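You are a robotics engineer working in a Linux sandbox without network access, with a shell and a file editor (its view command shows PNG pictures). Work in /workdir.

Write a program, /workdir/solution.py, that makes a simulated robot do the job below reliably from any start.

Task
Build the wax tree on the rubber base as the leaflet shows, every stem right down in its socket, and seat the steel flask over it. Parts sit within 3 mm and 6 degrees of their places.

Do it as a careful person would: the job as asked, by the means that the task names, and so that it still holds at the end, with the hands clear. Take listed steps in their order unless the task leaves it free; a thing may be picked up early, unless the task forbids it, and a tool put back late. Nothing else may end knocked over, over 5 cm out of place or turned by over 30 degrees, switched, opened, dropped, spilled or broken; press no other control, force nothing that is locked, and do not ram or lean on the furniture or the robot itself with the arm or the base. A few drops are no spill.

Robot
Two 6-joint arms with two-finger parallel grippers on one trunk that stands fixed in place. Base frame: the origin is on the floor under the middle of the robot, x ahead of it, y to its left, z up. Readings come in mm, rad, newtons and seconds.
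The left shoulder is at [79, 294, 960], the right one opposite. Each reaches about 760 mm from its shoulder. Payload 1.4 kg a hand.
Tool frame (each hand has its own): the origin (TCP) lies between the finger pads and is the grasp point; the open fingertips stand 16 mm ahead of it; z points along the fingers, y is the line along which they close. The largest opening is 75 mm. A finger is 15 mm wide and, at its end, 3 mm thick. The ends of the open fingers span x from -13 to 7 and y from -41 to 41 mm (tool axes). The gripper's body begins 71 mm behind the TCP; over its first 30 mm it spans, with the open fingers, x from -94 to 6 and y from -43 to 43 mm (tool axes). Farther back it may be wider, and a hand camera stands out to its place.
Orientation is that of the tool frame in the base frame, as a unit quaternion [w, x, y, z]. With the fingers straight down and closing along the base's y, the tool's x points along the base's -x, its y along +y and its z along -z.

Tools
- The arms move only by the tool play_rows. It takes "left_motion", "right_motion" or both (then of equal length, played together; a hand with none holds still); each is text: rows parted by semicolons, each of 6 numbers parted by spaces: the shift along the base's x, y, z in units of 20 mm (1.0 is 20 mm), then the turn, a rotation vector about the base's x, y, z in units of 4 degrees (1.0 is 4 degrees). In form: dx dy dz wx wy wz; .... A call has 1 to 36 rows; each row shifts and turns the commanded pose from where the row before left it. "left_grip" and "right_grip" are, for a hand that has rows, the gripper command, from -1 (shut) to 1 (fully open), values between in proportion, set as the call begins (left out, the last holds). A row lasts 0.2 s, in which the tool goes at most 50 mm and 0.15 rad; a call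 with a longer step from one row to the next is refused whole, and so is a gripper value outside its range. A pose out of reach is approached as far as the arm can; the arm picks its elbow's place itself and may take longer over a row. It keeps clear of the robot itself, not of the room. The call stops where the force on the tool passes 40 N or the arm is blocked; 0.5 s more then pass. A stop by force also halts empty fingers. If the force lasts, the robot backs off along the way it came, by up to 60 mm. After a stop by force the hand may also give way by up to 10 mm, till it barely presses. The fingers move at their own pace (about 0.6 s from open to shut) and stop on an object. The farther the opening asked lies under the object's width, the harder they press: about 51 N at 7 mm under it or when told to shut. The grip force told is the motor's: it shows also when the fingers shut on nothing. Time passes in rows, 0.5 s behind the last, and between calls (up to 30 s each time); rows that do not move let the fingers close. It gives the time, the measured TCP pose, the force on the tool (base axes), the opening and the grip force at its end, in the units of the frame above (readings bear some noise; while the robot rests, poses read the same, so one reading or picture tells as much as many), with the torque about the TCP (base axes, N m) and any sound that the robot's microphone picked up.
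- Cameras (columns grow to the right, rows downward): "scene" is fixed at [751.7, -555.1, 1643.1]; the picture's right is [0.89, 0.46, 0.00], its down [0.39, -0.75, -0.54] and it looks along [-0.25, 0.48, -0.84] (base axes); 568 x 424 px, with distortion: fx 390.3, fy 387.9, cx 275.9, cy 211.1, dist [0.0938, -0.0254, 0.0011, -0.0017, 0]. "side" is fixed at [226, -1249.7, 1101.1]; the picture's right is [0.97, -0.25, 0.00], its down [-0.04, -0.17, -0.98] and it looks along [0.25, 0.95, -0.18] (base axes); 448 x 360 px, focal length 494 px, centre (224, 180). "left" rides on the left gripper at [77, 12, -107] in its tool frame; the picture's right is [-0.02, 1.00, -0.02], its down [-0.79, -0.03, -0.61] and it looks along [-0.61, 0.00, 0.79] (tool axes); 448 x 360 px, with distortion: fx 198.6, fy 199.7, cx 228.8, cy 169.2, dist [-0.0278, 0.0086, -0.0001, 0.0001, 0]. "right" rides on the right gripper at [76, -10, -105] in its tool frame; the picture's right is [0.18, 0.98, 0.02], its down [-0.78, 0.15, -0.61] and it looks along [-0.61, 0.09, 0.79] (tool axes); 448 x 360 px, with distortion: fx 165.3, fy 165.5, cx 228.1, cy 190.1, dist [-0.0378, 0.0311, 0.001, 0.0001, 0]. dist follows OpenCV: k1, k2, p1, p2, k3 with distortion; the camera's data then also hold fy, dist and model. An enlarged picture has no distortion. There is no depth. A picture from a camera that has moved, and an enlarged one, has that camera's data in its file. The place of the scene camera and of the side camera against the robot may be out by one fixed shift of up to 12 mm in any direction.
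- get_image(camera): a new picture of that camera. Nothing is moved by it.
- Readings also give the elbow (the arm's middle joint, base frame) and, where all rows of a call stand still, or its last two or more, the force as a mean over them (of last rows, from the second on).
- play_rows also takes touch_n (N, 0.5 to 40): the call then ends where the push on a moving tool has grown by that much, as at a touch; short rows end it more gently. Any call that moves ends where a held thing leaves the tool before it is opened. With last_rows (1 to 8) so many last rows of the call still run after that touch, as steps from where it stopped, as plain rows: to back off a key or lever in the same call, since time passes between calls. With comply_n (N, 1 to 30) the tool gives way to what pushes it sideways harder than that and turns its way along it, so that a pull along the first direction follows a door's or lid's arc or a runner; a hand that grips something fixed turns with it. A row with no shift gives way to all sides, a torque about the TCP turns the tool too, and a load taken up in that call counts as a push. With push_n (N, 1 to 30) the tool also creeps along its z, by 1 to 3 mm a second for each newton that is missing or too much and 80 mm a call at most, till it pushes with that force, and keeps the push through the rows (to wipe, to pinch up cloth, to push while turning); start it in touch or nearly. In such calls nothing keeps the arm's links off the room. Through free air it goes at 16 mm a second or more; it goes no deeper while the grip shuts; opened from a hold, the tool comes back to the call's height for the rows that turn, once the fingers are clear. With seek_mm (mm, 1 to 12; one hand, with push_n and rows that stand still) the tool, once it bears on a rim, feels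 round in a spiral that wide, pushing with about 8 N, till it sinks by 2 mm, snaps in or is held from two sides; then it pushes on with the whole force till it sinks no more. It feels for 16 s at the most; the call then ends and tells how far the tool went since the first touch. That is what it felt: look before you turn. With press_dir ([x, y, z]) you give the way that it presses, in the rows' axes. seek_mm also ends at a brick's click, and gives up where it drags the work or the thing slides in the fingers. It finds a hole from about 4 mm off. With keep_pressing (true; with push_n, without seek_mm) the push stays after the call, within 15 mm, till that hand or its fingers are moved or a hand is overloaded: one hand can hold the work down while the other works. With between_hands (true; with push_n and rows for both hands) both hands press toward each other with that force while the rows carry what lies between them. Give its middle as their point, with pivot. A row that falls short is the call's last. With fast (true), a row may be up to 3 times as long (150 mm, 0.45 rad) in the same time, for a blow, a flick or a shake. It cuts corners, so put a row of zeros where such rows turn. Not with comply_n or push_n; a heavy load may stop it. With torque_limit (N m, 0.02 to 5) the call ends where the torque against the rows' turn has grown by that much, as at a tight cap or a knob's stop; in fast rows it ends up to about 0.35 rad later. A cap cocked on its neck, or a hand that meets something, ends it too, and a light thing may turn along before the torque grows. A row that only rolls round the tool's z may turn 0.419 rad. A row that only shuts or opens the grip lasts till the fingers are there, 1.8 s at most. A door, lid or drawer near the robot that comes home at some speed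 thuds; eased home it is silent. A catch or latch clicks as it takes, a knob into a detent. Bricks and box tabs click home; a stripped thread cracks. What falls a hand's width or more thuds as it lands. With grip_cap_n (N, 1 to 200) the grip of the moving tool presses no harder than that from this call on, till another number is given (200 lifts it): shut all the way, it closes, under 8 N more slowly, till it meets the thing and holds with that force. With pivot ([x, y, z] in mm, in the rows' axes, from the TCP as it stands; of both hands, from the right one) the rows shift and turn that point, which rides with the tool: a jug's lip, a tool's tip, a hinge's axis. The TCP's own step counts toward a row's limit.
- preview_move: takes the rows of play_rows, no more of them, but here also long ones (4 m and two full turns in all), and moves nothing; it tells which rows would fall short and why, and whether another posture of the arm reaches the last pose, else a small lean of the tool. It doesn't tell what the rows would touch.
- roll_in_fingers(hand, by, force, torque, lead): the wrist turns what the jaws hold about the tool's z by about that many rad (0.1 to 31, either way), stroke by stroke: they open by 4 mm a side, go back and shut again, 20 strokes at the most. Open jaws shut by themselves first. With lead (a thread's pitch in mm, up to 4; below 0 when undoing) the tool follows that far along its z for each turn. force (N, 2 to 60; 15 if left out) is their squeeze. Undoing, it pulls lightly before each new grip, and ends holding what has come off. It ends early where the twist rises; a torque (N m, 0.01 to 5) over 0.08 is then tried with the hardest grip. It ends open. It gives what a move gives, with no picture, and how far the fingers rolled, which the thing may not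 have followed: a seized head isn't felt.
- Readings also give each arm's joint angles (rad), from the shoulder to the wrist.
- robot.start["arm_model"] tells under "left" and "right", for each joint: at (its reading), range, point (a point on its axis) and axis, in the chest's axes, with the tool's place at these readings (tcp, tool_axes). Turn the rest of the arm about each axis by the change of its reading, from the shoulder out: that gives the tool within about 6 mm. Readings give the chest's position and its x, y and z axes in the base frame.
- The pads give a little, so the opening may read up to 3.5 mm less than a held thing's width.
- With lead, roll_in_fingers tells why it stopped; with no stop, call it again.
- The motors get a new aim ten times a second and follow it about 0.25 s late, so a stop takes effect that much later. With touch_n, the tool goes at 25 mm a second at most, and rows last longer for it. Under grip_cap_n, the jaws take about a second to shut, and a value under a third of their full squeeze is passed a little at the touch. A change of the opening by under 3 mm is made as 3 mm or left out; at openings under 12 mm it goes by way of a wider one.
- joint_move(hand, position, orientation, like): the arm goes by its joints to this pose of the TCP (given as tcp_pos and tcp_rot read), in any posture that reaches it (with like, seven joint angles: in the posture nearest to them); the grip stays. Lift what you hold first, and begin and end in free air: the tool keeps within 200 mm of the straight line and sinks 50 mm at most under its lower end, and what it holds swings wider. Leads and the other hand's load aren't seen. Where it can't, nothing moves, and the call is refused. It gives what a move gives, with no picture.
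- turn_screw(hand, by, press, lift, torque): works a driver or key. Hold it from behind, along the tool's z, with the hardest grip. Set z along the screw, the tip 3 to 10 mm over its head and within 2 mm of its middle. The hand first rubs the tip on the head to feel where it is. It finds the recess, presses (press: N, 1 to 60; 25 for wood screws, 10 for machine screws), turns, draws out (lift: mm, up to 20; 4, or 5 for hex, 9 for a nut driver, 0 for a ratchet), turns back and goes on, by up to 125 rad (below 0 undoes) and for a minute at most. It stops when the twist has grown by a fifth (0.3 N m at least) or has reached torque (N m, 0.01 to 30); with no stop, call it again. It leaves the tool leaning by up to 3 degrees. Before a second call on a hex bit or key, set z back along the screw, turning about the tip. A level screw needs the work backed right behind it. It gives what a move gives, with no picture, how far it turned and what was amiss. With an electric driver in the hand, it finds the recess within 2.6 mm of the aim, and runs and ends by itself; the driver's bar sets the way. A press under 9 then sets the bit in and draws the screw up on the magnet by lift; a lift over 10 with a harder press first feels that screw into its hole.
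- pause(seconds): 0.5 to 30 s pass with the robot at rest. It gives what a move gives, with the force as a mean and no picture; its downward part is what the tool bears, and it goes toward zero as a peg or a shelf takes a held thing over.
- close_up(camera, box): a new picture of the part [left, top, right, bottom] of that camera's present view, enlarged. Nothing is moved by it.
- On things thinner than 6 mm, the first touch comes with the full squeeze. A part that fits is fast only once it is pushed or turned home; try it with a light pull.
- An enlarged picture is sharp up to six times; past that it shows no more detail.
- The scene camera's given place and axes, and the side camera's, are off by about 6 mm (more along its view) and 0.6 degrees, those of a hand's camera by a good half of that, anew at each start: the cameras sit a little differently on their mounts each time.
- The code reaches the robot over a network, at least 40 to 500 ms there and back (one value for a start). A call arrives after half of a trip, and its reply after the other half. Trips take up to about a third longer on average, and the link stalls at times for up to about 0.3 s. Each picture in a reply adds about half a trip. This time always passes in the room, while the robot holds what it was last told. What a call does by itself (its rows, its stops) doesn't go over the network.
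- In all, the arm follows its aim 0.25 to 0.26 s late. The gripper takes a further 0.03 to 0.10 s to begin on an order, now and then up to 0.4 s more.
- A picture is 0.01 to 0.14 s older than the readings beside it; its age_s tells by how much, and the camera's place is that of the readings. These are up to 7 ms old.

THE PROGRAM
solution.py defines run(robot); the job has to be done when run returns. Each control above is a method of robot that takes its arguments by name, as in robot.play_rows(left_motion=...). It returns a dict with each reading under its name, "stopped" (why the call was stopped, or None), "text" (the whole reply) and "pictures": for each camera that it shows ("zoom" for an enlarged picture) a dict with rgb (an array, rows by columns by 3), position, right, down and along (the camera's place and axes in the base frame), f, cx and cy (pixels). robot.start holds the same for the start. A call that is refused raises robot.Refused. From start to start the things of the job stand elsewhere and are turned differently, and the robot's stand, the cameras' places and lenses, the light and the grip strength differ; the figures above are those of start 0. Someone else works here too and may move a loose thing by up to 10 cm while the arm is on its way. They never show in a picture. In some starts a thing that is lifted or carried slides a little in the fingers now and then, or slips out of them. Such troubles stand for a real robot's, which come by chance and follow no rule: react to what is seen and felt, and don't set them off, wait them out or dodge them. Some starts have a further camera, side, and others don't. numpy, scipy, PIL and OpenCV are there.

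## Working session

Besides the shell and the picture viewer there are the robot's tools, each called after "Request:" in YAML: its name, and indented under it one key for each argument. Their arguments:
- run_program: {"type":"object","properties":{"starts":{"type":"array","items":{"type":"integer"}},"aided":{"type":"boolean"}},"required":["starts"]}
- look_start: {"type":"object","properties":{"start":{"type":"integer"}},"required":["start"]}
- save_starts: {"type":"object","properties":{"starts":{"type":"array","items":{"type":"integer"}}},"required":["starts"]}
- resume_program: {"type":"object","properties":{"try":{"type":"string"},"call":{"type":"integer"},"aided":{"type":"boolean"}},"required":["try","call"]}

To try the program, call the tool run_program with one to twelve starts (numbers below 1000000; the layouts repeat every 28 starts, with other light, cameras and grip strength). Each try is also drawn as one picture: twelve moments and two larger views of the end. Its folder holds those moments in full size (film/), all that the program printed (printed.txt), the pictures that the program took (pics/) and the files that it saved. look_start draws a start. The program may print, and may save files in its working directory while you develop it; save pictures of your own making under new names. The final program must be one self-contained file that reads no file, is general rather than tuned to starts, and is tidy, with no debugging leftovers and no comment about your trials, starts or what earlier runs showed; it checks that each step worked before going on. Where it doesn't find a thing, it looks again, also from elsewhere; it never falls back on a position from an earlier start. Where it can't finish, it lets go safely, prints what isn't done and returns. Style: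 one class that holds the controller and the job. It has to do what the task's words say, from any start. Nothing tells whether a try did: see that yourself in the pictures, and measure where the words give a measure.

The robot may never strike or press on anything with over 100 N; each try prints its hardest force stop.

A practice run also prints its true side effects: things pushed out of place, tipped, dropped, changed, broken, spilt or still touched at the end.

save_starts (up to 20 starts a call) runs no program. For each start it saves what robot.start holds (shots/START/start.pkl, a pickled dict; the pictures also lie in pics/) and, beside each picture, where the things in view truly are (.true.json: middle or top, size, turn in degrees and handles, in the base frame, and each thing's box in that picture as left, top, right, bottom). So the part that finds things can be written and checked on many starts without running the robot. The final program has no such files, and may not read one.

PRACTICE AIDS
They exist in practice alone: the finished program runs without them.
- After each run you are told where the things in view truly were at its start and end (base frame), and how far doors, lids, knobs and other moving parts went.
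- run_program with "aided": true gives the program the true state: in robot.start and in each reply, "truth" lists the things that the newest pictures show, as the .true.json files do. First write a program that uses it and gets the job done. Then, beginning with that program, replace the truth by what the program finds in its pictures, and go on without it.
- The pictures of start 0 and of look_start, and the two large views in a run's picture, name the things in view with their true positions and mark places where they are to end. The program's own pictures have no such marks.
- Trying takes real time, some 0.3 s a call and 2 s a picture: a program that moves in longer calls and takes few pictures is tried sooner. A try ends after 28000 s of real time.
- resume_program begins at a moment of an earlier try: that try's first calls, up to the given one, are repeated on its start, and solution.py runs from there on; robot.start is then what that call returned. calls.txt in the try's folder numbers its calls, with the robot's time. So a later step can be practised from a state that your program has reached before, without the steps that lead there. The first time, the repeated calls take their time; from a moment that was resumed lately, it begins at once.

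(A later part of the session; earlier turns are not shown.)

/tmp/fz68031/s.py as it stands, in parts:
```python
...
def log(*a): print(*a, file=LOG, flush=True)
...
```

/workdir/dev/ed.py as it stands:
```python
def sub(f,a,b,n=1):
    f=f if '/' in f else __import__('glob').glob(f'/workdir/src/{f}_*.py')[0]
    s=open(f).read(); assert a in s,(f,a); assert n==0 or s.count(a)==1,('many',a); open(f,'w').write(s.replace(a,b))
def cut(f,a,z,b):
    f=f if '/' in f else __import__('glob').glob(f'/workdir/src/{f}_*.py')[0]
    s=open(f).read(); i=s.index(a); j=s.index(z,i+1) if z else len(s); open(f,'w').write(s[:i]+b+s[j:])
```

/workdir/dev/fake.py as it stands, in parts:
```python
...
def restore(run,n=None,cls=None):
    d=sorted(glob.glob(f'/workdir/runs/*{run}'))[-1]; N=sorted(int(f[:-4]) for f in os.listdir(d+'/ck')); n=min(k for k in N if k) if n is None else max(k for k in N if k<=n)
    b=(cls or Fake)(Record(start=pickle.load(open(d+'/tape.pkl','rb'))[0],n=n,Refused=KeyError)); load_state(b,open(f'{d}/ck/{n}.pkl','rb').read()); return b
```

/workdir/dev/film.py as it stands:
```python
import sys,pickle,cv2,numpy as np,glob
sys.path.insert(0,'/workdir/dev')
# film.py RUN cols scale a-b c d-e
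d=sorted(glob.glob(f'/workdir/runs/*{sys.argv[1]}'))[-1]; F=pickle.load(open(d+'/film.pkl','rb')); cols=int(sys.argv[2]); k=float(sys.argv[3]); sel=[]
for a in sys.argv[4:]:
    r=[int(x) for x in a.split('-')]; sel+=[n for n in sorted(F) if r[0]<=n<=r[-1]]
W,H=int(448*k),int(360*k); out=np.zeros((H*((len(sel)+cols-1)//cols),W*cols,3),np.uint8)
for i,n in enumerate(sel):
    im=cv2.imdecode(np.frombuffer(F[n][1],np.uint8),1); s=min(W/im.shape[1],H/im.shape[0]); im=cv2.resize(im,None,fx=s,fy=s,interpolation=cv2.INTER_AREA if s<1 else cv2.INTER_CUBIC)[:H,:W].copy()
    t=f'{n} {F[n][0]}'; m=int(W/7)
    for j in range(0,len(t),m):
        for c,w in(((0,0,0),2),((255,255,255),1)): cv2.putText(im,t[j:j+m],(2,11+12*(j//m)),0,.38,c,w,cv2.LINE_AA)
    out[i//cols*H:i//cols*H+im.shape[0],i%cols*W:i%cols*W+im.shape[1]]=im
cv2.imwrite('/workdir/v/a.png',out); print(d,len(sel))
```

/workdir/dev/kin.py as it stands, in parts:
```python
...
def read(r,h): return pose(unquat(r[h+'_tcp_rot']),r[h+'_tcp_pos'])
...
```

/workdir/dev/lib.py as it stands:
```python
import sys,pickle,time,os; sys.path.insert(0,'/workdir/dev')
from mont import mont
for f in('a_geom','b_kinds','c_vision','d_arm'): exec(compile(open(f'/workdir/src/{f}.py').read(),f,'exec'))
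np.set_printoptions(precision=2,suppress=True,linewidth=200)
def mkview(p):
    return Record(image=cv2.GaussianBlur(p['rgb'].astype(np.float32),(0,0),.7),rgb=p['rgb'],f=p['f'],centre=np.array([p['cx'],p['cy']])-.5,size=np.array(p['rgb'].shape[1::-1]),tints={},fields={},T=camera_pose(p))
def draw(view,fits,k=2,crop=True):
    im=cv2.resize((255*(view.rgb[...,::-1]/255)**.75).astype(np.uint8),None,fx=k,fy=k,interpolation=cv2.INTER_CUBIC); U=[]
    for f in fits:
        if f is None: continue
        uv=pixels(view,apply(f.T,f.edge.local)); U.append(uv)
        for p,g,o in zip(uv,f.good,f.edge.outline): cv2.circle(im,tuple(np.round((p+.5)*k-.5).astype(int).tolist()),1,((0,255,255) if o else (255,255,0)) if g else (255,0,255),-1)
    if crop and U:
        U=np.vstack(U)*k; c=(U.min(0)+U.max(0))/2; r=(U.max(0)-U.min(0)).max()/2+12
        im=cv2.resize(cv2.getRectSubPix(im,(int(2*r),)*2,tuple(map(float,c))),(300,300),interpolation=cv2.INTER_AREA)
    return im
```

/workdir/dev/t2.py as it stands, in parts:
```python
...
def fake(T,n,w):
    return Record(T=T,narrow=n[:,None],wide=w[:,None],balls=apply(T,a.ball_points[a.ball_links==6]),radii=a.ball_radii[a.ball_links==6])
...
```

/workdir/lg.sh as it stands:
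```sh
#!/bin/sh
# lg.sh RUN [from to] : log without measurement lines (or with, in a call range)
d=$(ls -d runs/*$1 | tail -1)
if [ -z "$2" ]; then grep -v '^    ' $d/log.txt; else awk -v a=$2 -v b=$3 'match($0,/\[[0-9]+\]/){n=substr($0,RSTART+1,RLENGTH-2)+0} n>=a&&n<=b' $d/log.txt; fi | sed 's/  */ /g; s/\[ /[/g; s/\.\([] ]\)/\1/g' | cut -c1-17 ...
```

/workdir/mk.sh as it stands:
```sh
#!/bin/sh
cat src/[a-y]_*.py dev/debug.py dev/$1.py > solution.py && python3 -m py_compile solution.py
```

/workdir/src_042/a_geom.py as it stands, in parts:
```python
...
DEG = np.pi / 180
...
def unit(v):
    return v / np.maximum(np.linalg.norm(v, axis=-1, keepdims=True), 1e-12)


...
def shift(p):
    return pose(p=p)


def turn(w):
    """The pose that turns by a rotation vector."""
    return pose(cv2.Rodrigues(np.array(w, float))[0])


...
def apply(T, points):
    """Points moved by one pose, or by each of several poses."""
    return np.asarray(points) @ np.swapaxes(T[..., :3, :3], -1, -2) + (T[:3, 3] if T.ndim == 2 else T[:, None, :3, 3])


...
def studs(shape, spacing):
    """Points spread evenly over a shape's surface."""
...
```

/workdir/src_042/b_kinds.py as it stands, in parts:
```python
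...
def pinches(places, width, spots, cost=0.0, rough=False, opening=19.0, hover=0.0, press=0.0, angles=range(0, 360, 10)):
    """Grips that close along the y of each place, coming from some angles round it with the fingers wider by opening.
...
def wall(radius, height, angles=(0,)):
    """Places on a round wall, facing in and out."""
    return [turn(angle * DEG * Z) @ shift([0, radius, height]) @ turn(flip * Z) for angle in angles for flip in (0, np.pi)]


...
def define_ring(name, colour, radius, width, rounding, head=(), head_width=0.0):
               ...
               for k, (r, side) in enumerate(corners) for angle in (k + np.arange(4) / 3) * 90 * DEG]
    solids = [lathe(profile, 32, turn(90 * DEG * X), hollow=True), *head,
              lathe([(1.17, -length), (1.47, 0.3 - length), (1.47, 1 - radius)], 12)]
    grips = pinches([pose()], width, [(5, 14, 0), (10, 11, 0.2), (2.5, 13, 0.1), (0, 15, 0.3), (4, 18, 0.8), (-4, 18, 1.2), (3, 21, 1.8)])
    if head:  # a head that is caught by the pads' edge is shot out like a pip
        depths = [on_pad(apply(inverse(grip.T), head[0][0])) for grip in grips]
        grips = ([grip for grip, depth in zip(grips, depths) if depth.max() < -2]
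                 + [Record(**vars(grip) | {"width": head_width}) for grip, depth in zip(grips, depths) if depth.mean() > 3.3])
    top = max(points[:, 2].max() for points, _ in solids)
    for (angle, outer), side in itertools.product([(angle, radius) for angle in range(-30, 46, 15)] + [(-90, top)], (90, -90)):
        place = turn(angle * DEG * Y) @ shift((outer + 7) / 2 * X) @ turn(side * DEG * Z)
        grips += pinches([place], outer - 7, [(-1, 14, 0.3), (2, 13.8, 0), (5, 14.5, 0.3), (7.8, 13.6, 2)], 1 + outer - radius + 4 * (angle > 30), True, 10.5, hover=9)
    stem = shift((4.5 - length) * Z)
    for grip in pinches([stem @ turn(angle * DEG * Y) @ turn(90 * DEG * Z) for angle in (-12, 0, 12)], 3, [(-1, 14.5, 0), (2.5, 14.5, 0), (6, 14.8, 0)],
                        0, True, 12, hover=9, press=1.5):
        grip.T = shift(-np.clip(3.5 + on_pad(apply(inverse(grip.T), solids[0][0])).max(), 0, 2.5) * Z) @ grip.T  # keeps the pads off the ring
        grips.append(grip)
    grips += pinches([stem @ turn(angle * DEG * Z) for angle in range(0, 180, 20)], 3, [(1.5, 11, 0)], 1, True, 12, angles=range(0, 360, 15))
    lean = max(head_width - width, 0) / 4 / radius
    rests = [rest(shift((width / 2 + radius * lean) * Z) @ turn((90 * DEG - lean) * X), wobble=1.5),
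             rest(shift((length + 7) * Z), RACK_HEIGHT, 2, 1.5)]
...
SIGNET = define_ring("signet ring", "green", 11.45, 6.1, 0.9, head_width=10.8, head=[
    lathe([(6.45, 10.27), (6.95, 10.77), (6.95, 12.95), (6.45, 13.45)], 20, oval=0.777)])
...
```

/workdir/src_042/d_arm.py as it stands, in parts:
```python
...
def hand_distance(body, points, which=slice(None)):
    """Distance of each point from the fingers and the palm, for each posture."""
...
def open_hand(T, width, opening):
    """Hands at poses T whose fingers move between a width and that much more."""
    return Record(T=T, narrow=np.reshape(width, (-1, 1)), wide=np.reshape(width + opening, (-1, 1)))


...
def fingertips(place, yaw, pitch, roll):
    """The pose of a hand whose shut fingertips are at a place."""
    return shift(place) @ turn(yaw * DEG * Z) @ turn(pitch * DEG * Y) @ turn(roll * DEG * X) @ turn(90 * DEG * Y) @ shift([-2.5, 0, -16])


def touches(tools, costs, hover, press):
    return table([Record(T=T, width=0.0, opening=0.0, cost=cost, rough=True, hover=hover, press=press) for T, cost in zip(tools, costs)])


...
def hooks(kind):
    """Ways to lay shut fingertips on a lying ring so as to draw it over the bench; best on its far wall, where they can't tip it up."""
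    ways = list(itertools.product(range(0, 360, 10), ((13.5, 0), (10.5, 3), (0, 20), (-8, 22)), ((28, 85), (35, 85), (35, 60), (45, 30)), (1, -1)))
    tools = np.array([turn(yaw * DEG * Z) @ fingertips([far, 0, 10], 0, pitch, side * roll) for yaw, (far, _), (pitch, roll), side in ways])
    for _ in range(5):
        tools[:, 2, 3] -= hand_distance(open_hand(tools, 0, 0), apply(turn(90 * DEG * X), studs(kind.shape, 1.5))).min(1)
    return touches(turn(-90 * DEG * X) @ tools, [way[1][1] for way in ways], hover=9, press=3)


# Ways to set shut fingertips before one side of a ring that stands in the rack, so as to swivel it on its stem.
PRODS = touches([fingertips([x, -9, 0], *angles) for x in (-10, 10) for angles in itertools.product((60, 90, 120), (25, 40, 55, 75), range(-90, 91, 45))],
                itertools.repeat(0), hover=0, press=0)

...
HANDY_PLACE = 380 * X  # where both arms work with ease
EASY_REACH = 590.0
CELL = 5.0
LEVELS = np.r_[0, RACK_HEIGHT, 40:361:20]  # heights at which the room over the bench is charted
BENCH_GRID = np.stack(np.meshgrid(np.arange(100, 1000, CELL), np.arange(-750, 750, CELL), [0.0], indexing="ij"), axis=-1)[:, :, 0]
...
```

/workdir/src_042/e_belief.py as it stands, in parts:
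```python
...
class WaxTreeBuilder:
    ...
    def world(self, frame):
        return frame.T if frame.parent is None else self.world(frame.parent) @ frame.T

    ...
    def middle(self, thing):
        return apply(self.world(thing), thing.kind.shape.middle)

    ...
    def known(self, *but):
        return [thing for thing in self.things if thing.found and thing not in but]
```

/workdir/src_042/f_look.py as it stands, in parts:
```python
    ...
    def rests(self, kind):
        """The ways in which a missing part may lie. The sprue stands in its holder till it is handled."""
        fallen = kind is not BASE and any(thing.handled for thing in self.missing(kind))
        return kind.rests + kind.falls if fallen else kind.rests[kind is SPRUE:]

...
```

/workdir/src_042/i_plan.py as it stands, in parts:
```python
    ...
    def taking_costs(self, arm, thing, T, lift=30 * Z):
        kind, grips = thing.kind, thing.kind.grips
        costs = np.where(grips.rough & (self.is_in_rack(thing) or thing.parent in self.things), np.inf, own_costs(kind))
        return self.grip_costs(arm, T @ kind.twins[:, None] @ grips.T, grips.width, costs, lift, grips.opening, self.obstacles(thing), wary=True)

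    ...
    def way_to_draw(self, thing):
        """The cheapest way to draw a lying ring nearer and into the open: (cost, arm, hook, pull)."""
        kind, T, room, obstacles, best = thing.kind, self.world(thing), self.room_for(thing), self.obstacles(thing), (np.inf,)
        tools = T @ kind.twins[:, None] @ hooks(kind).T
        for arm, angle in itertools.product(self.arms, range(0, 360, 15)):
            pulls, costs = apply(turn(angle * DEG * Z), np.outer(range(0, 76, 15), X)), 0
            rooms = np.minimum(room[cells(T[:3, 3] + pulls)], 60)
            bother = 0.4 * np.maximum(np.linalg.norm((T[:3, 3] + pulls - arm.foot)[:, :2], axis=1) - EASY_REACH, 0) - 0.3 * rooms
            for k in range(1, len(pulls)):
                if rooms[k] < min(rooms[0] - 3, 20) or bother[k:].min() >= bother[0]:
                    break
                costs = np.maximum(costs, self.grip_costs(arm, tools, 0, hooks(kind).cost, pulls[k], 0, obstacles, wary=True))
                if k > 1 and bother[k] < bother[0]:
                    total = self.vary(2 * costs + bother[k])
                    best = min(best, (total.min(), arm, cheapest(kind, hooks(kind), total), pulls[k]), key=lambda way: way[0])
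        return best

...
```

View /workdir/v/a.png

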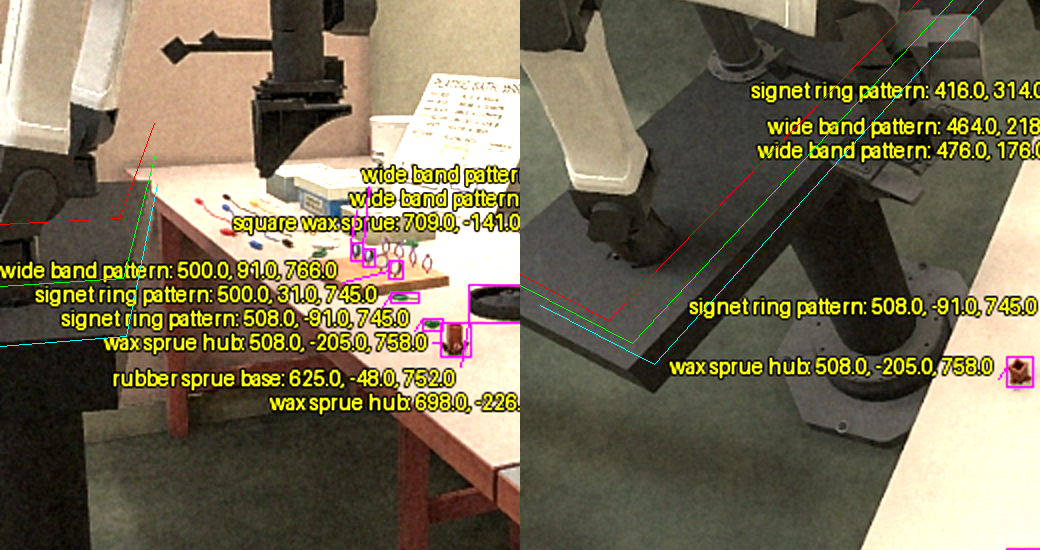

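```bash
cd /workdir && python3 - <<'EOF'
import glob,re,pickle,numpy as np
from scipy.spatial.transform import Rotation
for f in sorted(glob.glob('/workdir/runs/03[5-9]*/log.txt')+glob.glob('/workdir/runs/04*/log.txt')):
    L=open(f).read().split('\n')
    if not any(l.startswith('DRAW') for l in L): continue
    st,T=pickle.load(open(f[:-7]+'tape.pkl','rb')); n=0; cur=None
    first=min(int(m) for m in re.findall(r'\[(\d+)\] (?:left|right|scene)','\n'.join(L)))
    for l in L:
        if l.startswith('DRAW'):
            v=[np.array([float(x) for x in s.split()]) for s in re.findall(r'\[(.*?)\]',l)]; cur=v; drawn=False
        m=re.match(r'  dock \[(\d+)\]',l)
        if m: n=int(m.group(1))
        if l.startswith('  drawn'):
            drawn=True
            try:
                name,k,r=T[n]; a='left' if 'left_motion' in k else 'right'
                z=Rotation.from_quat(np.roll(r[a+'_tcp_rot'],-1)).as_matrix()[:,2]; z=-z[:2]/np.linalg.norm(z[:2]); p=cur[2][:2]; ang=np.degrees(np.arccos(z@p/np.linalg.norm(p)))
            except Exception as e: ang=-1
        if 'identify' in l and cur and drawn and 'True' in l:
            w=np.array([float(x) for x in re.findall(r'ring \[(.*?)\]',l)[0].split()]); print(f.split('/')[-2],cur[0][:2],cur[1][3:],'pull',cur[2][:2],'ang',round(ang),'moved',(w-cur[0])[:2]); cur=None
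EOF
```

```text
035_start47 [758.  65.] [  3.7 -13.6   9.1] pull [-37.  65.] ang 28 moved [-16.  16.]
035_start47 [743.  76.] [  3.7 -13.7   9.2] pull [-37.  65.] ang 41 moved [-26.  20.]
035_start47 [720.  91.] [  9.8 -12.7   9.8] pull [-37.  65.] ang 3 moved [-25.  46.]
035_start47 [675.  75.] [ 9.  11.3  8.6] pull [-65. -38.] ang 20 moved [-45.  -9.]
035_start47 [704. 231.] [  9.8 -12.7   9.8] pull [-53. -53.] ang 40 moved [-8. 18.]
035_start74 [689.  23.] [  8.9 -11.    8.4] pull [-65.  37.] ang 11 moved [-5. -2.]
037_start47 [703. 229.] [15.7  7.6 12.2] pull [-38. -65.] ang 22 moved [-32. -44.]
037_start47 [674.  74.] [ 9.  11.3  8.6] pull [-65. -38.] ang 21 moved [-61. -22.]
037_start47 [756.  64.] [  3.7 -13.6   9.1] pull [-72.  19.] ang 17 moved [-15.   9.]
037_start47 [743.  68.] [  3.7 -13.6   9.1] pull [-75.   0.] ang 34 moved [-33.   3.]
037_start47 [710.  71.] [  3.6 -12.9   8.6] pull [-72.  19.] ang 16 moved [-16.   7.]
037_start47 [694.  74.] [14.5  6.9 10.7] pull [-60.   0.] ang 15 moved [-15. -18.]
037_start58 [688.  88.] [ 9.  11.2  8.6] pull [-72.  19.] ang 22 moved [-26.  14.]
037_start74 [689.  24.] [  8.9 -11.2   8.6] pull [-65.  37.] ang 22 moved [-69.  46.]
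042_start84 [236. 386.] [  3.5 -11.7   7.7] pull [ 21. -21.] ang 10 moved [ 3. -4.]
042_start84 [238. 384.] [  3.5 -11.7   7.7] pull [-29.   8.] ang 151 moved [-2.  6.]
042_start84 [238. 381.] [  3.5 -11.7   7.7] pull [-29.   8.] ang 141 moved [-1.  2.]
042_start84 [236. 378.] [  3.5 -11.7   7.7] pull [-29.  -8.] ang 140 moved [0. 0.]
```

```bash
cd /workdir && export OMP_NUM_THREADS=1 OPENBLAS_NUM_THREADS=1; grep -n "PICK.* 6.4 " runs/0[34]*/log.txt | cut -c1-150; cat > /tmp/t1.py <<'EOF'
exec(open('/workdir/dev/fake.py').read())
b=restore('042_start82',200)
b.clutter=b.clutter*0; t=[t for t in b.known() if t.kind is SIGNET][0]
for o in b.things: o.found=o is t
W=SIGNET.grips.width.round(1)
print('best grip by place (rows: y, x) and stem direction 0..330')
for y in (0,150,300,420):
  for x in (235,260,300,400,500,600,650,690):
    s=''
    for yaw in range(0,360,30):
        T=b.bench.T@shift([x,y,0])@turn((yaw-90)*DEG*Z)@SIGNET.rests[0].T
        c=np.min([b.taking_costs(a,t,T).min(0) for a in b.arms],0)
        s+=' '+('S' if c[W==3].min()<np.inf else 'w' if c[(W>4)&(W<5)].min()<np.inf else 'H' if c.min()<np.inf else '-')
    print(y,x,s,-T[:2,2].round(1) if x==235 else '')
EOF
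python3 /tmp/t1.py
```

```text
runs/038_start66/log.txt:388:PICK signet ring [645. -45. 748.] right 6.4 [  0.    1.   -0.    5.  -10.2  14.5] pitch 50
runs/038_start67/log.txt:549:PICK signet ring [244. 202. 734.] right 6.4 [ 0.  -1.  -0.   5.  10.2 14.5] pitch 49
runs/042_start84/log.txt:711:PICK signet ring [235. 377. 737.] left 6.4 [-0.  -1.   0.   5.  10.2 14.5] pitch 59
runs/042_start84/log.txt:726:PICK signet ring [235. 376. 738.] left 6.4 [ 0.  -1.  -0.   5.  10.2 14.5] pitch 61
runs/042_start84/log.txt:741:PICK signet ring [234. 377. 737.] left 6.4 [ 0.  -1.  -0.   5.  10.2 14.5] pitch 60
best grip by place (rows: y, x) and stem direction 0..330
0 235  S S S S S S w S S S S S [ 0.9 -0.5]
0 260  S S S S S S w S S S S S 
0 300  S S S S S S S S S S S S 
0 400  S S S S S S S S S S S S 
0 500  S S S S S S S S S S S S 
0 600  S S S S S S S S S S S S 
0 650  w w w w S S S S S w w w 
0 690  - - - - H S - S H - - - 
150 235  S S S S S S w w S S S S [ 0.9 -0.5]
150 260  S S S S S S S S S S S S 
150 300  S S S S S S S S S S S S 
150 400  S S S S S S S S S S S S 
150 500  S S S S S S S S S S S S 
150 600  S S S S S S S S S S S S 
150 650  S S w w S S S S w w S S 
150 690  S w w H S S S S H w w S 
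300 235  S S S S S w - H S S S S [ 0.9 -0.5]
300 260  S S S S S S H S S S S S 
300 300  S S S S S S S S S S S S 
300 400  S S S S S S S S S S S S 
300 500  S S S S S S S S S S S S 
300 600  S S S S S S S S S S S S 
300 650  S S S w S S S S S w S S 
300 690  S S w w S S S S S w w S 
420 235  S S S S S w - - S S S S [ 0.9 -0.5]
420 260  S S S S S S H S S S S S 
420 300  S S S S S S S S S S S S 
420 400  S S S S S S S S S S S S 
420 500  S S S S S S S S S S S S 
420 600  S S S S S S S S S S S S 
420 650  S S S w S S S S S w w S 
420 690  S S w w w S S S S H w S 
```

```bash
cd /workdir && export OMP_NUM_THREADS=1 OPENBLAS_NUM_THREADS=1; cat > /tmp/e2.py <<'EOF'
exec(open('/workdir/dev/ed.py').read())
sub('b','''    top = max(points[:, 2].max() for points, _ in solids)
    for (angle, outer), side in itertools.product([(angle, radius) for angle in range(-30, 46, 15)] + [(-90, top)], (90, -90)):
        place = turn(angle * DEG * Y) @ shift((outer + 7) / 2 * X) @ turn(side * DEG * Z)
        grips += pinches([place], outer - 7, [(-1, 14, 0.3), (2, 13.8, 0), (5, 14.5, 0.3), (7.8, 13.6, 2)], 1 + outer - radius + 4 * (angle > 30), True, 10.5, hover=9)
''','''    for angle, side in itertools.product([*range(-30, 46, 15)] + [-90] * (not head), (90, -90)):
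        place = turn(angle * DEG * Y) @ shift((radius + 7) / 2 * X) @ turn(side * DEG * Z)
        grips += pinches([place], radius - 7, [(-1, 14, 0.3), (2, 13.8, 0), (5, 14.5, 0.3), (7.8, 13.6, 2)], 1 + 4 * (angle > 30), True, 10.5, hover=9)
''')
cut('d','''    """Ways to lay shut fingertips on a lying ring so as''','''

# Ways to set shut fingertips before''','''    """Ways to draw a lying ring over the bench with shut fingertips: stuck steeply into its hole, or else laid over its far wall."""
    kinds = [(0, 0, *angles) for angles in ((60, 85), (70, 45), (85, 10), (85, 70))]
    kinds += [(far, cost, *angles) for far, cost in ((13.5, 8), (10.5, 11), (0, 28), (-8, 30)) for angles in ((28, 85), (35, 85), (35, 60), (45, 30))]
    ways = list(itertools.product(range(0, 360, 10), kinds, (1, -1)))
    tools = np.array([turn(yaw * DEG * Z) @ fingertips([far, 0, 10], 0, pitch, side * roll) for yaw, (far, _, pitch, roll), side in ways])
    lowest = tools[:, 2, 3] - 11
    for _ in range(8):
        tools[:, 2, 3] -= hand_distance(open_hand(tools, 0, 0), apply(turn(90 * DEG * X), studs(kind.shape, 1.5))).min(1)
    tools[:, 2, 3] = np.maximum(tools[:, 2, 3], lowest)
    return touches(turn(-90 * DEG * X) @ tools, [way[1][1] for way in ways], hover=9, press=3)
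''')
sub('i','''            bother = 0.4 * np.maximum(np.linalg.norm((T[:3, 3] + pulls - arm.foot)[:, :2], axis=1) - EASY_REACH, 0) - 0.3 * rooms
''','''            reach = np.linalg.norm((T[:3, 3] + pulls - arm.foot)[:, :2], axis=1)
            bother = 0.4 * (np.maximum(reach - EASY_REACH, 0) + np.maximum(OFF_TRUNK - T[0, 3] - pulls[:, 0], 0)) - 0.3 * rooms
''')
sub('i','''            pulls, costs = apply(turn(angle * DEG * Z), np.outer(range(0, 76, 15), X)), 0
''','''            pulls = apply(turn(angle * DEG * Z), np.outer(range(0, 76, 15), X))
            costs = np.where((tools[..., :3, 2] @ unit(pulls[1]) < -0.4) | (tools[..., 2, 2] < -0.8), 0, np.inf)  # a low hand can only pull toward itself
''')
sub('d','''EASY_REACH = 590.0
''','''EASY_REACH = 590.0
OFF_TRUNK = 290.0  # from how far ahead the trunk leaves room for any grip
''')
EOF
python3 /tmp/e2.py; cat > /tmp/t2.py <<'EOF'
exec(open('/workdir/dev/fake.py').read())
t0=time.time(); H=hooks(SIGNET); print(time.time()-t0,len(H.T))
T=turn(90*DEG*X)@H.T[:40:2]; print(apply(T,[[2.5,0,16]])[:,0].round(1).tolist())
for run,n in (('042_start84',495),('042_start84',525),('037_start47',440),('037_start74',545),('037_start58',500),('038_start67',500)):
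    b=restore(run,n)
    for t in b.known():
        if t.kind is SIGNET and not t.seated and t.parent is b.bench:
            t0=time.time(); w=b.way_to_draw(t)
            if w[0]<np.inf: Tt=b.world(t)@w[2].T; print(run,b.middle(t).round(),round(w[0]),w[1].name,'cost',w[2].cost,'pitch',round(np.arcsin(-Tt[2,2])/DEG),w[3].round(),round(time.time()-t0,1))
            else: print(run,b.middle(t).round(),'none')
EOF
python3 /tmp/t2.py
```

```text
0.6744520664215088 1440
[[0.0, 0.0, 0.9], [0.0, 0.0, -1.0], [0.0, 0.0, -1.0], [0.0, 0.0, -0.8], [13.5, 0.0, 5.1], [13.5, 0.0, 4.8], [13.5, 0.0, 6.5], [13.5, 0.0, 6.2], [10.5, 0.0, 5.7], [10.5, 0.0, 5.5], [10.5, 0.0, 5.5], [10.5, 0.0, 4.7], [0.0, 0.0, 3.6], [0.0, 0.0, 2.9], [0.0, 0.0, 3.1], [0.0, 0.0, 1.8], [-8.0, 0.0, 5.5], [-8.0, 0.0, 5.2], [-8.0, 0.0, 6.3], [-8.0, 0.0, 5.7]]
042_start84 [236. 386. 735.] -9 left cost 0 pitch 65 [ 58. -16.   0.] 2.5
042_start84 [238. 384. 736.] -10 left cost 0 pitch 59 [75.  0.  0.] 2.7
037_start47 [756.  65. 750.] 49 left cost 8 pitch 30 [-37.  65.   0.] 2.1
037_start47 [674.  74. 750.] -4 left cost 0 pitch 60 [-65. -38.   0.] 6.2
037_start47 [702. 229. 750.] -1 left cost 0 pitch 55 [-53. -53.   0.] 2.4
037_start74 [689.  24. 742.] 11 left cost 8 pitch 36 [-65.  37.   0.] 4.9
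037_start58 [688.  88. 732.] 4 left cost 8 pitch 45 [-65.  37.   0.] 3.8
038_start67 [ 354. -106.  735.] none
038_start67 [387. 317. 735.] none
```

```bash
cd /workdir && ./lg.sh 042_start79 100 760 | grep -v "^ \[" | grep -v "bearings" | awk 'NR<62 || /PICK|INSERT|TROUBLE|SET|ASIDE|direct|in hand/' | cut -c1-120; cat rs.sh
```

```text
missing [] unsure ['wide band']
 ck [106]
 hole 0.5107342002440168 0.2182085547732303
 ck [108]
site [2 15] [430 1] 55 47 [375 50]
costs [4] [4]
PICK base [430 1 745] left 5.5 [-0 -0 -1 1 -53.2 25.5] pitch 90
TROUBLE [113] the base is not where it was
 ck [113]
SEARCH base
 hole 0.5007952673287625 -11.428571808269107
 ck [120]
site [2 15] [451 74] 52 47 [375 50]
costs [4] [4]
PICK sprue [471 -94 804] right 9.9 [-0.6 0 -0.8 43 0 56.6] pitch 50
 turn 3.75 5 3.75 3.08
 dock [128] 0 [3.6 1.6 -34 ] [1 0 1] F [1 0 2]
 dock [131] 0.0 [0.2 -0.7 0.5] [1 -0 1] F [-2 -1 1]
 closed 9.0 35.9
 in hand [-2.8 -0.4 -0.2 1.6 -1.3 2 ]
 ck [135]
 direct 3.3 passing inf relay inf
INSERT sprue right [0 -0 1]
 fit [140] [-1.3 -0.7 36.3] [-0.3 -0.2 0 ] F [-0 -0 1] lag [2.3 -0.4 1.4]
 fit [143] [-1.1 -1.1 17.3] [0.4 -0.4 -0.4] F [0 -1 2] lag [1.2 -1.7 -0.3]
 fit [146] [0.6 0.3 16.7] [-0.2 -0 -0.3] F [-0 0 0] lag [0.2 0.5 1.5]
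 fit [149] [1.1 0.1 15 ] [-0.2 -0.2 -0.4] F [-1 -3 4] lag [-3 0.4 -1.6]
 fit [153] [0.9 -0.3 14.4] [-0.5 -0.5 0.6] F [-3 -2 0] lag [-2.4 0.1 -1.9]
 fit [157] [0.4 0 14.1] [-0 -0 0.6] F [-2 -1 1] lag [-3.2 0.3 -2.8]
 fit [161] [0.3 -0.2 14.2] [-0.7 0.5 0.1] F [-3 -4 2] lag [-4.7 0.4 -3.5]
 fit [165] [-0 -0.6 17.5] [0.1 -0.1 0.1] F [2 -1 1] lag [0.6 -0.6 0.3]
 fit [168] [-0.1 -0.7 14.5] [-0.1 -0.1 0.1] F [1 -0 2] lag [-1.9 -0.4 -2.8]
 fit [172] [1.3 0.5 15.1] [-0.1 -0.1 0.4] F [-2 -2 -0] lag [-3.6 0.2 -2.3]
 fit [176] [0.4 -0 14 ] [-0 -0.1 0 ] F [-2 -2 1] lag [-2.7 -0.1 -2.3]
 fit [180] [0.4 0 13.9] [0 0.2 0.2] F [-3 -2 0] lag [-4.4 0.2 -3.6]
 fit [184] [-0.4 -0.6 17.8] [-0 0.3 -0.1] F [0 0 -0] lag [0.3 -0.3 0.4]
 fit [187] [0.6 -0.9 14.7] [-0.4 0.3 0.6] F [-0 -2 4] lag [-2.9 0.1 -2.3]
 fit [191] [0.6 0.2 14.6] [0 -0.1 -0.7] F [-2 -1 0] lag [-2.6 -0.1 -2.3]
 fit [195] [0.3 -0.1 13.8] [-0.4 0.4 -0.6] F [-1 -2 0] lag [-3.5 0.4 -2.8]
 fit [199] [0.6 0.2 14.3] [0.1 -0.2 0.2] F [-2 -0 0] lag [-4.1 0.3 -3.7]
 fit [203] [0.4 0.2 17.9] [-0.1 0.2 -0.5] F [0 1 2] lag [-0.2 0.6 0.7]
 fit [206] [-0 0.3 14.1] [-0.1 0.5 -0.5] F [-1 -1 3] lag [-2.7 0.7 -1.9]
 fit [210] [1.1 0.7 15 ] [-0.3 -0.1 0.2] F [-2 -2 1] lag [-3.8 0.8 -2.5]
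 fit [214] [0.4 0 14.5] [-0.3 0.4 -0.1] F [-3 -2 1] lag [-3.2 0.4 -2.2]
 fit [218] [0.8 -0 14.9] [-0.5 -0 0.1] F [-3 -2 1] lag [-4.6 0.6 -3.8]
 fit [222] [-0.3 -0.7 17.2] [0 0.4 -0.2] F [1 -0 0] lag [0.2 -0.6 0.7]
 fit [225] [-0.2 -0.4 14.8] [0.2 0.2 0.1] F [-1 -1 3] lag [-2.6 -0.4 -2.6]
 fit [229] [1.7 0.1 15.7] [-0.3 -0 0.1] F [-2 -0 2] lag [-4.1 0.3 -2.1]
 fit [233] [0.4 0.3 14.3] [0 0.3 0.2] F [-2 -2 1] lag [-2.8 0.5 -1.6]
 fit [237] [0.7 -0.2 14.8] [-0.4 0.3 0.5] F [-2 -1 2] lag [-5 0.2 -3.5]
 fit [241] [-0.4 -0.4 18.1] [-0 0.2 -0.6] F [-0 -0 1] lag [-0 -0.3 -0.2]
 fit [244] [0.1 -0.1 14.5] [0 0.3 -0.5] F [0 0 2] lag [-3.1 0 -2.7]
 fit [248] [1.5 0.2 15.5] [-0.2 0.1 -0 ] F [-3 -2 1] lag [-4.2 0.3 -2.2]
 fit [252] [0.4 0.2 14.3] [-0 0.3 0.4] F [-2 -1 1] lag [-3.1 0.4 -1.7]
 fit [256] [0.4 0 14.6] [-0.4 0.5 0.2] F [-3 -1 2] lag [-4.8 0.5 -3.2]
 fit [260] [-1 -0.6 15.9] [-0.2 0.2 -0.5] F [-0 0 1] lag [2 -0.3 1.1]
 fit [263] [-0.2 -0.1 18.4] [0.3 0.1 0 ] F [-0 -1 0] lag [-0.4 -0.4 -0.4]
 fit [266] [0.2 0.3 14.2] [0.3 0.3 0.1] F [-2 -0 2] lag [-3.4 0.2 -2.7]
 fit [270] [2.1 1.3 16.2] [-0.1 -0.3 0.3] F [-1 -1 -0] lag [-5.1 1.4 -2.7]
 fit [274] [0.6 -0.5 18.5] [0.1 0 -0.1] F [1 -0 0] lag [-0.8 -0.5 0.2]
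 fit [277] [1.2 -0.4 15.3] [0.2 -0.1 -0 ] F [-0 -1 3] lag [-4.5 -0.3 -3 ]
TROUBLE [338] the sprue does not go in
 direct 4.4 passing inf relay inf
INSERT sprue right [0 0 1]
TROUBLE [546] the sprue does not go in
 direct 40.8 passing inf relay inf
INSERT sprue right [0 0 1]
TROUBLE [684] the sprue does not go in
 direct 42.9 passing inf relay inf
INSERT sprue right [0 0 1]
PICK hub [563 0 749] right 16.1 [-0.6 0 -0.8 20 0 31.6] pitch 50
 in hand [-0.3 -0.1 0.8 -0.1 -0.4 -0.2]
 direct 4.6 passing inf relay inf
INSERT hub right [0 0 1]
#!/bin/sh
# rs.sh RUN CALL [python statements] : solution.py that resumes from a checkpoint
d=$(ls -d runs/*$1 | tail -1)
python3 - "$d" "$2" "${3:-b.build()}" > dev/xr.py <<'PY'
import sys,base64
print(f"def main(b):\n    load_state(b,base64.b64decode(STATE)); b.robot.n={sys.argv[2]}\n    {sys.argv[3]}")
print('STATE=',base64.b64encode(open(f'{sys.argv[1]}/ck/{sys.argv[2]}.pkl','rb').read()))
import pickle,zlib,numpy as np
st=pickle.load(open(sys.argv[1]+'/tape.pkl','rb'))[0]
for p in st['pictures'].values(): p['rgb']=np.zeros_like(p['rgb'])
print('START=pickle.loads(zlib.decompress(base64.b64decode(',base64.b64encode(zlib.compress(pickle.dumps(st))),')))')
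PY
./mk.sh xr
```

```bash
cd /workdir && ./lg.sh 042_start77 780 900 | grep -v "bearings\|^ ck" | cut -c1-110 | head -75
```

```text
 [781] left hub q0.83 n184 s0/0 m3 [0.4 3.6 3.3 0.2 0.4 -0.9]
 [781] left wide b q0.83 n64 s16/16 m0 [0.2 -0.1 -0 -0 -0.1 0 ]
 [782] right hub q0.78 n178 s0/0 m3 [-2.7 -0.2 -5.5 0.3 1.2 -1 ]
 [782] right wide b q0.88 n88 s20/20 m6 [-1.8 -0.1 -1.3 0.1 -2.8 0.3]
 fit [782] [-2.8 3.2 28.1] [-0.1 -2.3 0.9] F [2 -2 -0] lag [-1.2 -3.7 3.4]
 [784] left hub q0.90 n238 s0/0 m1 [2.1 -0.3 1.7 -0.2 -0.1 0 ]
 [784] left wide b - NO 
 [785] right hub q0.78 n278 s0/0 m0 [0.5 0.2 -0.1 -0 0 -0 ]
 [785] right wide b q0.63 n91 s11/11 m3** [0.3 0.4 -0.1 0.1 -0.6 0.2]
 fit [785] [2.1 0.1 10.6] [0.1 -0.2 0.1] F [1 -1 0] lag [0.8 0.2 -2 ]
 [787] left hub q0.94 n295 s0/0 m1 [0.4 0.5 1.4 -0 0 -0 ]
 [787] left wide b q0.63 n27 s0/0 m1*** [0.3 -0.3 0.1 -0.6 0.1 -0.9]
 [788] right hub q0.79 n279 s0/0 m0 [0.3 0.1 -0.1 0 0 -0 ]
 [788] right wide b q0.50 n66 s17/17 m1 NO [0.1 0 0.3 0.4 -0.2 0.9]
 fit [788] [0.9 -1.1 9.3] [-0.5 -0.1 -0.5] F [3 -2 -0] lag [0.6 0.7 -0.5]
 [790] left hub q0.93 n286 s0/0 m1 [0.5 0.3 1.4 -0.1 -0 0.1]
 [790] left wide b - NO 
 [791] right hub q0.79 n279 s0/0 m0 [0.2 0.1 -0 0 0 -0.1]
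 [791] right wide b q0.58 n79 s17/17 m1 NO [-0.6 1.8 0.6 0.7 -0.4 0.4]
TROUBLE [791] the wide band is not where it was
 turn 3.79 0 3.79 2.43
 [795] left wide b q0.95 n110 s17/18 m1 [-1.7 0.1 -0.3 0.3 -6 2.1]
 [796] right wide b q0.90 n122 s27/27 m2 [0.2 -1.1 0.6 0.5 6.2 0.1]
 direct 11.8 passing inf relay inf
INSERT wide band left [0.39 -0.43 0.82]
 [798] left hub q0.82 n210 s0/0 m1 [1.3 0.9 1.5 0.3 -0 -0 ]
 [798] left wide b q0.94 n65 s13/13 m0 [-1 0 -0.4 0.1 -0.1 0 ]
 [799] right hub q0.83 n236 s0/0 m0 [-0 0.1 0 -0.1 -0.1 -0.2]
 [799] right wide b q0.88 n99 s22/22 m0 [0.6 -0.7 0.1 -0 -0.1 0.1]
 fit [799] [-0.9 2.3 28.5] [-0 -0.2 0.4] F [-4 4 -0] lag [-0.4 -2.5 1.5]
 [801] left hub q0.88 n284 s0/0 m1 [0.8 -0.6 1.5 -0.2 -0.2 0.3]
 [801] left wide b q0.73 n21 s0/0 m0** [-0.3 0 -0 0 0 -0 ]
 [802] right hub q0.82 n274 s0/0 m0 [0.3 0.1 -0 -0 0 0.1]
 [802] right wide b q0.47 n68 s25/25 m0 NO [-0.1 -0 0 0 0.4 0.1]
 fit [802] [-0.7 -0.9 8.5] [0.2 0.2 -0.3] F [3 -3 0] lag [0.2 1 1.3]
 [804] left hub q0.96 n303 s0/0 m1 [0.3 0.6 1.4 -0 0 0 ]
 [804] left wide b - NO 
 [805] right hub q0.83 n284 s0/0 m0 [0.1 0 -0 -0 0 -0 ]
 [805] right wide b q0.52 n71 s23/23 m0 NO [0.2 -0.5 -0 0.1 0.4 0.1]
TROUBLE [805] the wide band is not where it was
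 turn 3.78 0 3.78 2.44
 [809] left wide b q0.93 n102 s18/18 m1 [-1.8 0.2 -0.6 -0.6 -5.3 -0.1]
 [810] right wide b q0.87 n117 s28/28 m2 [0 -1.6 0.7 0.5 5.4 0.2]
 direct 12.9 passing inf relay inf
INSERT wide band left [0.39 -0.43 0.82]
 [812] left hub q0.83 n203 s0/0 m1 [-1 0.3 2 0 0.2 -0.1]
 [812] left wide b q0.96 n70 s12/12 m0 [-1.3 0.1 -0.4 0 -0.1 0 ]
 [813] right hub q0.82 n234 s0/0 m0 [0.2 0.2 -0 -0.1 -0 -0.1]
 [813] right wide b q0.92 n107 s23/23 m0 [0.1 -0.5 -0.2 0 -0 0.1]
 fit [813] [-2.6 1.9 27.6] [-0.3 -0 0.3] F [1 -1 1] lag [-0.9 -2.3 3.2]
 [815] left hub q0.88 n282 s0/0 m1 [0.9 0.1 1.9 -0.2 -0.1 0.1]
 [815] left wide b - NO 
 [816] right hub q0.85 n288 s0/0 m0 [-0.1 -0.1 0 -0 0 0 ]
 [816] right wide b q0.64 n91 s11/11 m0** [0.3 -0.4 0 0 -0.2 0 ]
 fit [816] [2 0.8 11.6] [0.1 0.1 0.3] F [2 -2 -0] lag [0.2 -0.7 -3 ]
 [818] left hub q0.95 n297 s0/0 m1 [0.4 0.4 1.4 -0.1 -0.2 0 ]
 [818] left wide b - NO 
 [819] right hub q0.83 n282 s0/0 m0 [0.3 0.1 -0.1 0 0 0 ]
 [819] right wide b q0.48 n67 s18/18 m0 NO [-0 -0 0.3 -0 0.3 0.5]
TROUBLE [819] the wide band is not where it was
 turn 3.72 0 3.72 2.44
 [823] left wide b q0.90 n108 s14/15 m0 [0.7 -0.1 0.5 -0.3 -3.2 -0.4]
 [824] right wide b q0.88 n122 s28/28 m1 [0.2 -1.7 0 0.3 3.4 0.3]
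 direct 11.8 passing inf relay inf
INSERT wide band left [0.39 -0.43 0.82]
 [831] left hub q0.79 n182 s0/0 m1 [-1.2 0.9 1.9 0.2 0.1 -0.1]
 [831] left wide b q0.78 n58 s15/15 m3 [1.5 -0.3 0.2 -0.3 -0.3 -0.1]
 [832] right hub q0.78 n181 s0/0 m0 [0.4 -0.7 -0.5 -0 0.1 -0.3]
 [832] right wide b q0.87 n83 s19/19 m3 [-0.6 -0.3 -0.9 -0.1 1.5 0.2]
 fit [832] [-5.5 3.7 28 ] [0 1.6 0.3] F [0 0 1] lag [-3 -4 4.5]
 [834] left hub q0.89 n270 s0/0 m1 [1.5 -0.1 0.2 -0.2 -0.3 0.2]
 [834] left wide b q0.77 n33 s0/0 m1* [-1.2 -0.1 -1.3 0.8 0.6 -0.3]
 [835] right hub q0.90 n288 s0/0 m0 [-0.6 -0.3 0 0.1 0 0.1]
 [835] right wide b q0.44 n66 s17/17 m0 NO [-0.5 1.1 0.5 -0 0.7 0.2]
 fit [835] [2.2 -1.6 8.5] [0.1 -0.7 -0.4] F [1 -2 -1] lag [1.5 1.4 -1 ]
```

```bash
cd /workdir && export OMP_NUM_THREADS=1 OPENBLAS_NUM_THREADS=1; ./lg.sh 042_start79 100 760 | grep "hole"; ./lg.sh 042_start79 684 760 | grep -v "bearings" | sed '/PICK hub/,$d' | grep -v "^ \[" | tail -22 | cut -c1-110;  ./lg.sh 042_start79 144 157 | grep "^ \["; python3 dev/film.py 042_start79 4 0.7 119-120 145-146 156-157 160-161
```

```text
 hole 0.5107342002440168 0.2182085547732303
 hole 0.5007952673287625 -11.428571808269107
 hole 0.49745449284196913 0.1505550268491536
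 hole 0.49435391608792484 -4.94401948645586
 hole 0.47894003486354725 0.031609097130371126
TROUBLE [684] the sprue does not go in
 ck [684]
 turn 3.53 1 3.59 1.7
 hole 0.47894003486354725 0.031609097130371126
 ck [693]
 direct 42.9 passing inf relay inf
INSERT sprue right [0 0 1]
 fit [698] [-3.1 -0.1 33.2] [-0.1 1.3 -1.4] F [0 0 -0] lag [4.8 0 1.3]
 fit [701] [-1.3 -2.4 17.2] [0.1 0.3 0.4] F [1 -1 1] lag [1.2 -2.4 -0.2]
 fit [704] [0.2 -1.4 18.2] [-0.1 -0.3 0.3] F [-1 -0 -0] lag [-0.1 -1.3 -0.1]
 fit [707] [-0.1 -0.4 18.6] [-0.2 0.2 0.2] F [0 -0 -0] lag [-0.6 -0.1 -0.2]
 fit [710] [0.6 -0.2 14.5] [-0.1 0 0.3] F [-2 -2 4] lag [-4.2 0.1 -1.8]
 fit [714] [-0.1 0.4 13.8] [-0.6 -0.1 0.3] F [-0 1 -0] lag [-3.3 1 -0.1]
 fit [718] [-0.2 0.4 11.3] [-0.3 0.1 0.3] F [-2 -2 0] lag [-2.1 0.8 -0.3]
 fit [721] [0.3 0 0.3] [-0.4 -0.1 0.7] F [-2 -1 2] lag [-3.1 0.6 -1 ]
 fit [726] [0.3 0 0.5] [-0.1 0.1 -0 ] F [2 2 -0] lag [2.5 0.7 0 ]
 ck [726]
costs [6 6 7] [6]
 [145] right base q0.78 n574 s0/0 m0 [-0.2 -0.3 0.6 0 -0 0.1]
 [145] right sprue q0.85 n109 s0/0 m0 [-0.2 0 -0 -0 0.1 0 ]
 [146] left base q0.82 n586 s0/0 m0 [-0.4 0.1 0.1 -0 0 0 ]
 [146] left sprue q0.82 n101 s0/0 m0 [-0 -0.3 -0.2 0 -0.2 -0.1]
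 [148] right base q0.79 n564 s0/0 m0 [-0.5 -0.6 -0 -0.1 0.1 0 ]
 [148] right sprue q0.86 n105 s0/0 m0 [-0.1 -0 -0 -0.1 0.1 -0 ]
 [149] left base q0.82 n586 s0/0 m0 [-0.1 0.3 0.1 -0 -0 0.1]
 [149] left sprue q0.86 n94 s0/0 m0 [-0 -0.2 -0.1 0 -0.1 -0.1]
 [152] right base q0.78 n575 s0/0 m2 [2.4 -0.4 0.3 0.1 0 -0.8]
 [152] right sprue q0.88 n104 s0/0 m0 [-0.8 -0.1 -0 -0.1 0.7 0.2]
 [153] left base q0.83 n580 s0/0 m2 [-1.5 0.4 0.1 -0 -0 0.1]
 [153] left sprue q0.83 n91 s0/0 m0 [0.7 -0.2 -0.2 0 -0.9 -0.1]
 [156] right base q0.78 n567 s0/0 m0 [0.8 -0.4 0.2 0 0 -0.4]
 [156] right sprue q0.88 n102 s0/0 m0 [-0.8 0 0 0.1 0.7 0.3]
 [157] left base q0.81 n585 s0/0 m0 [-0.6 0.4 0 -0 -0 -0 ]
 [157] left sprue q0.78 n86 s0/0 m0 [0.7 -0.2 -0.2 0 -0.6 -0.1]
/workdir/runs/042_start79 7
```

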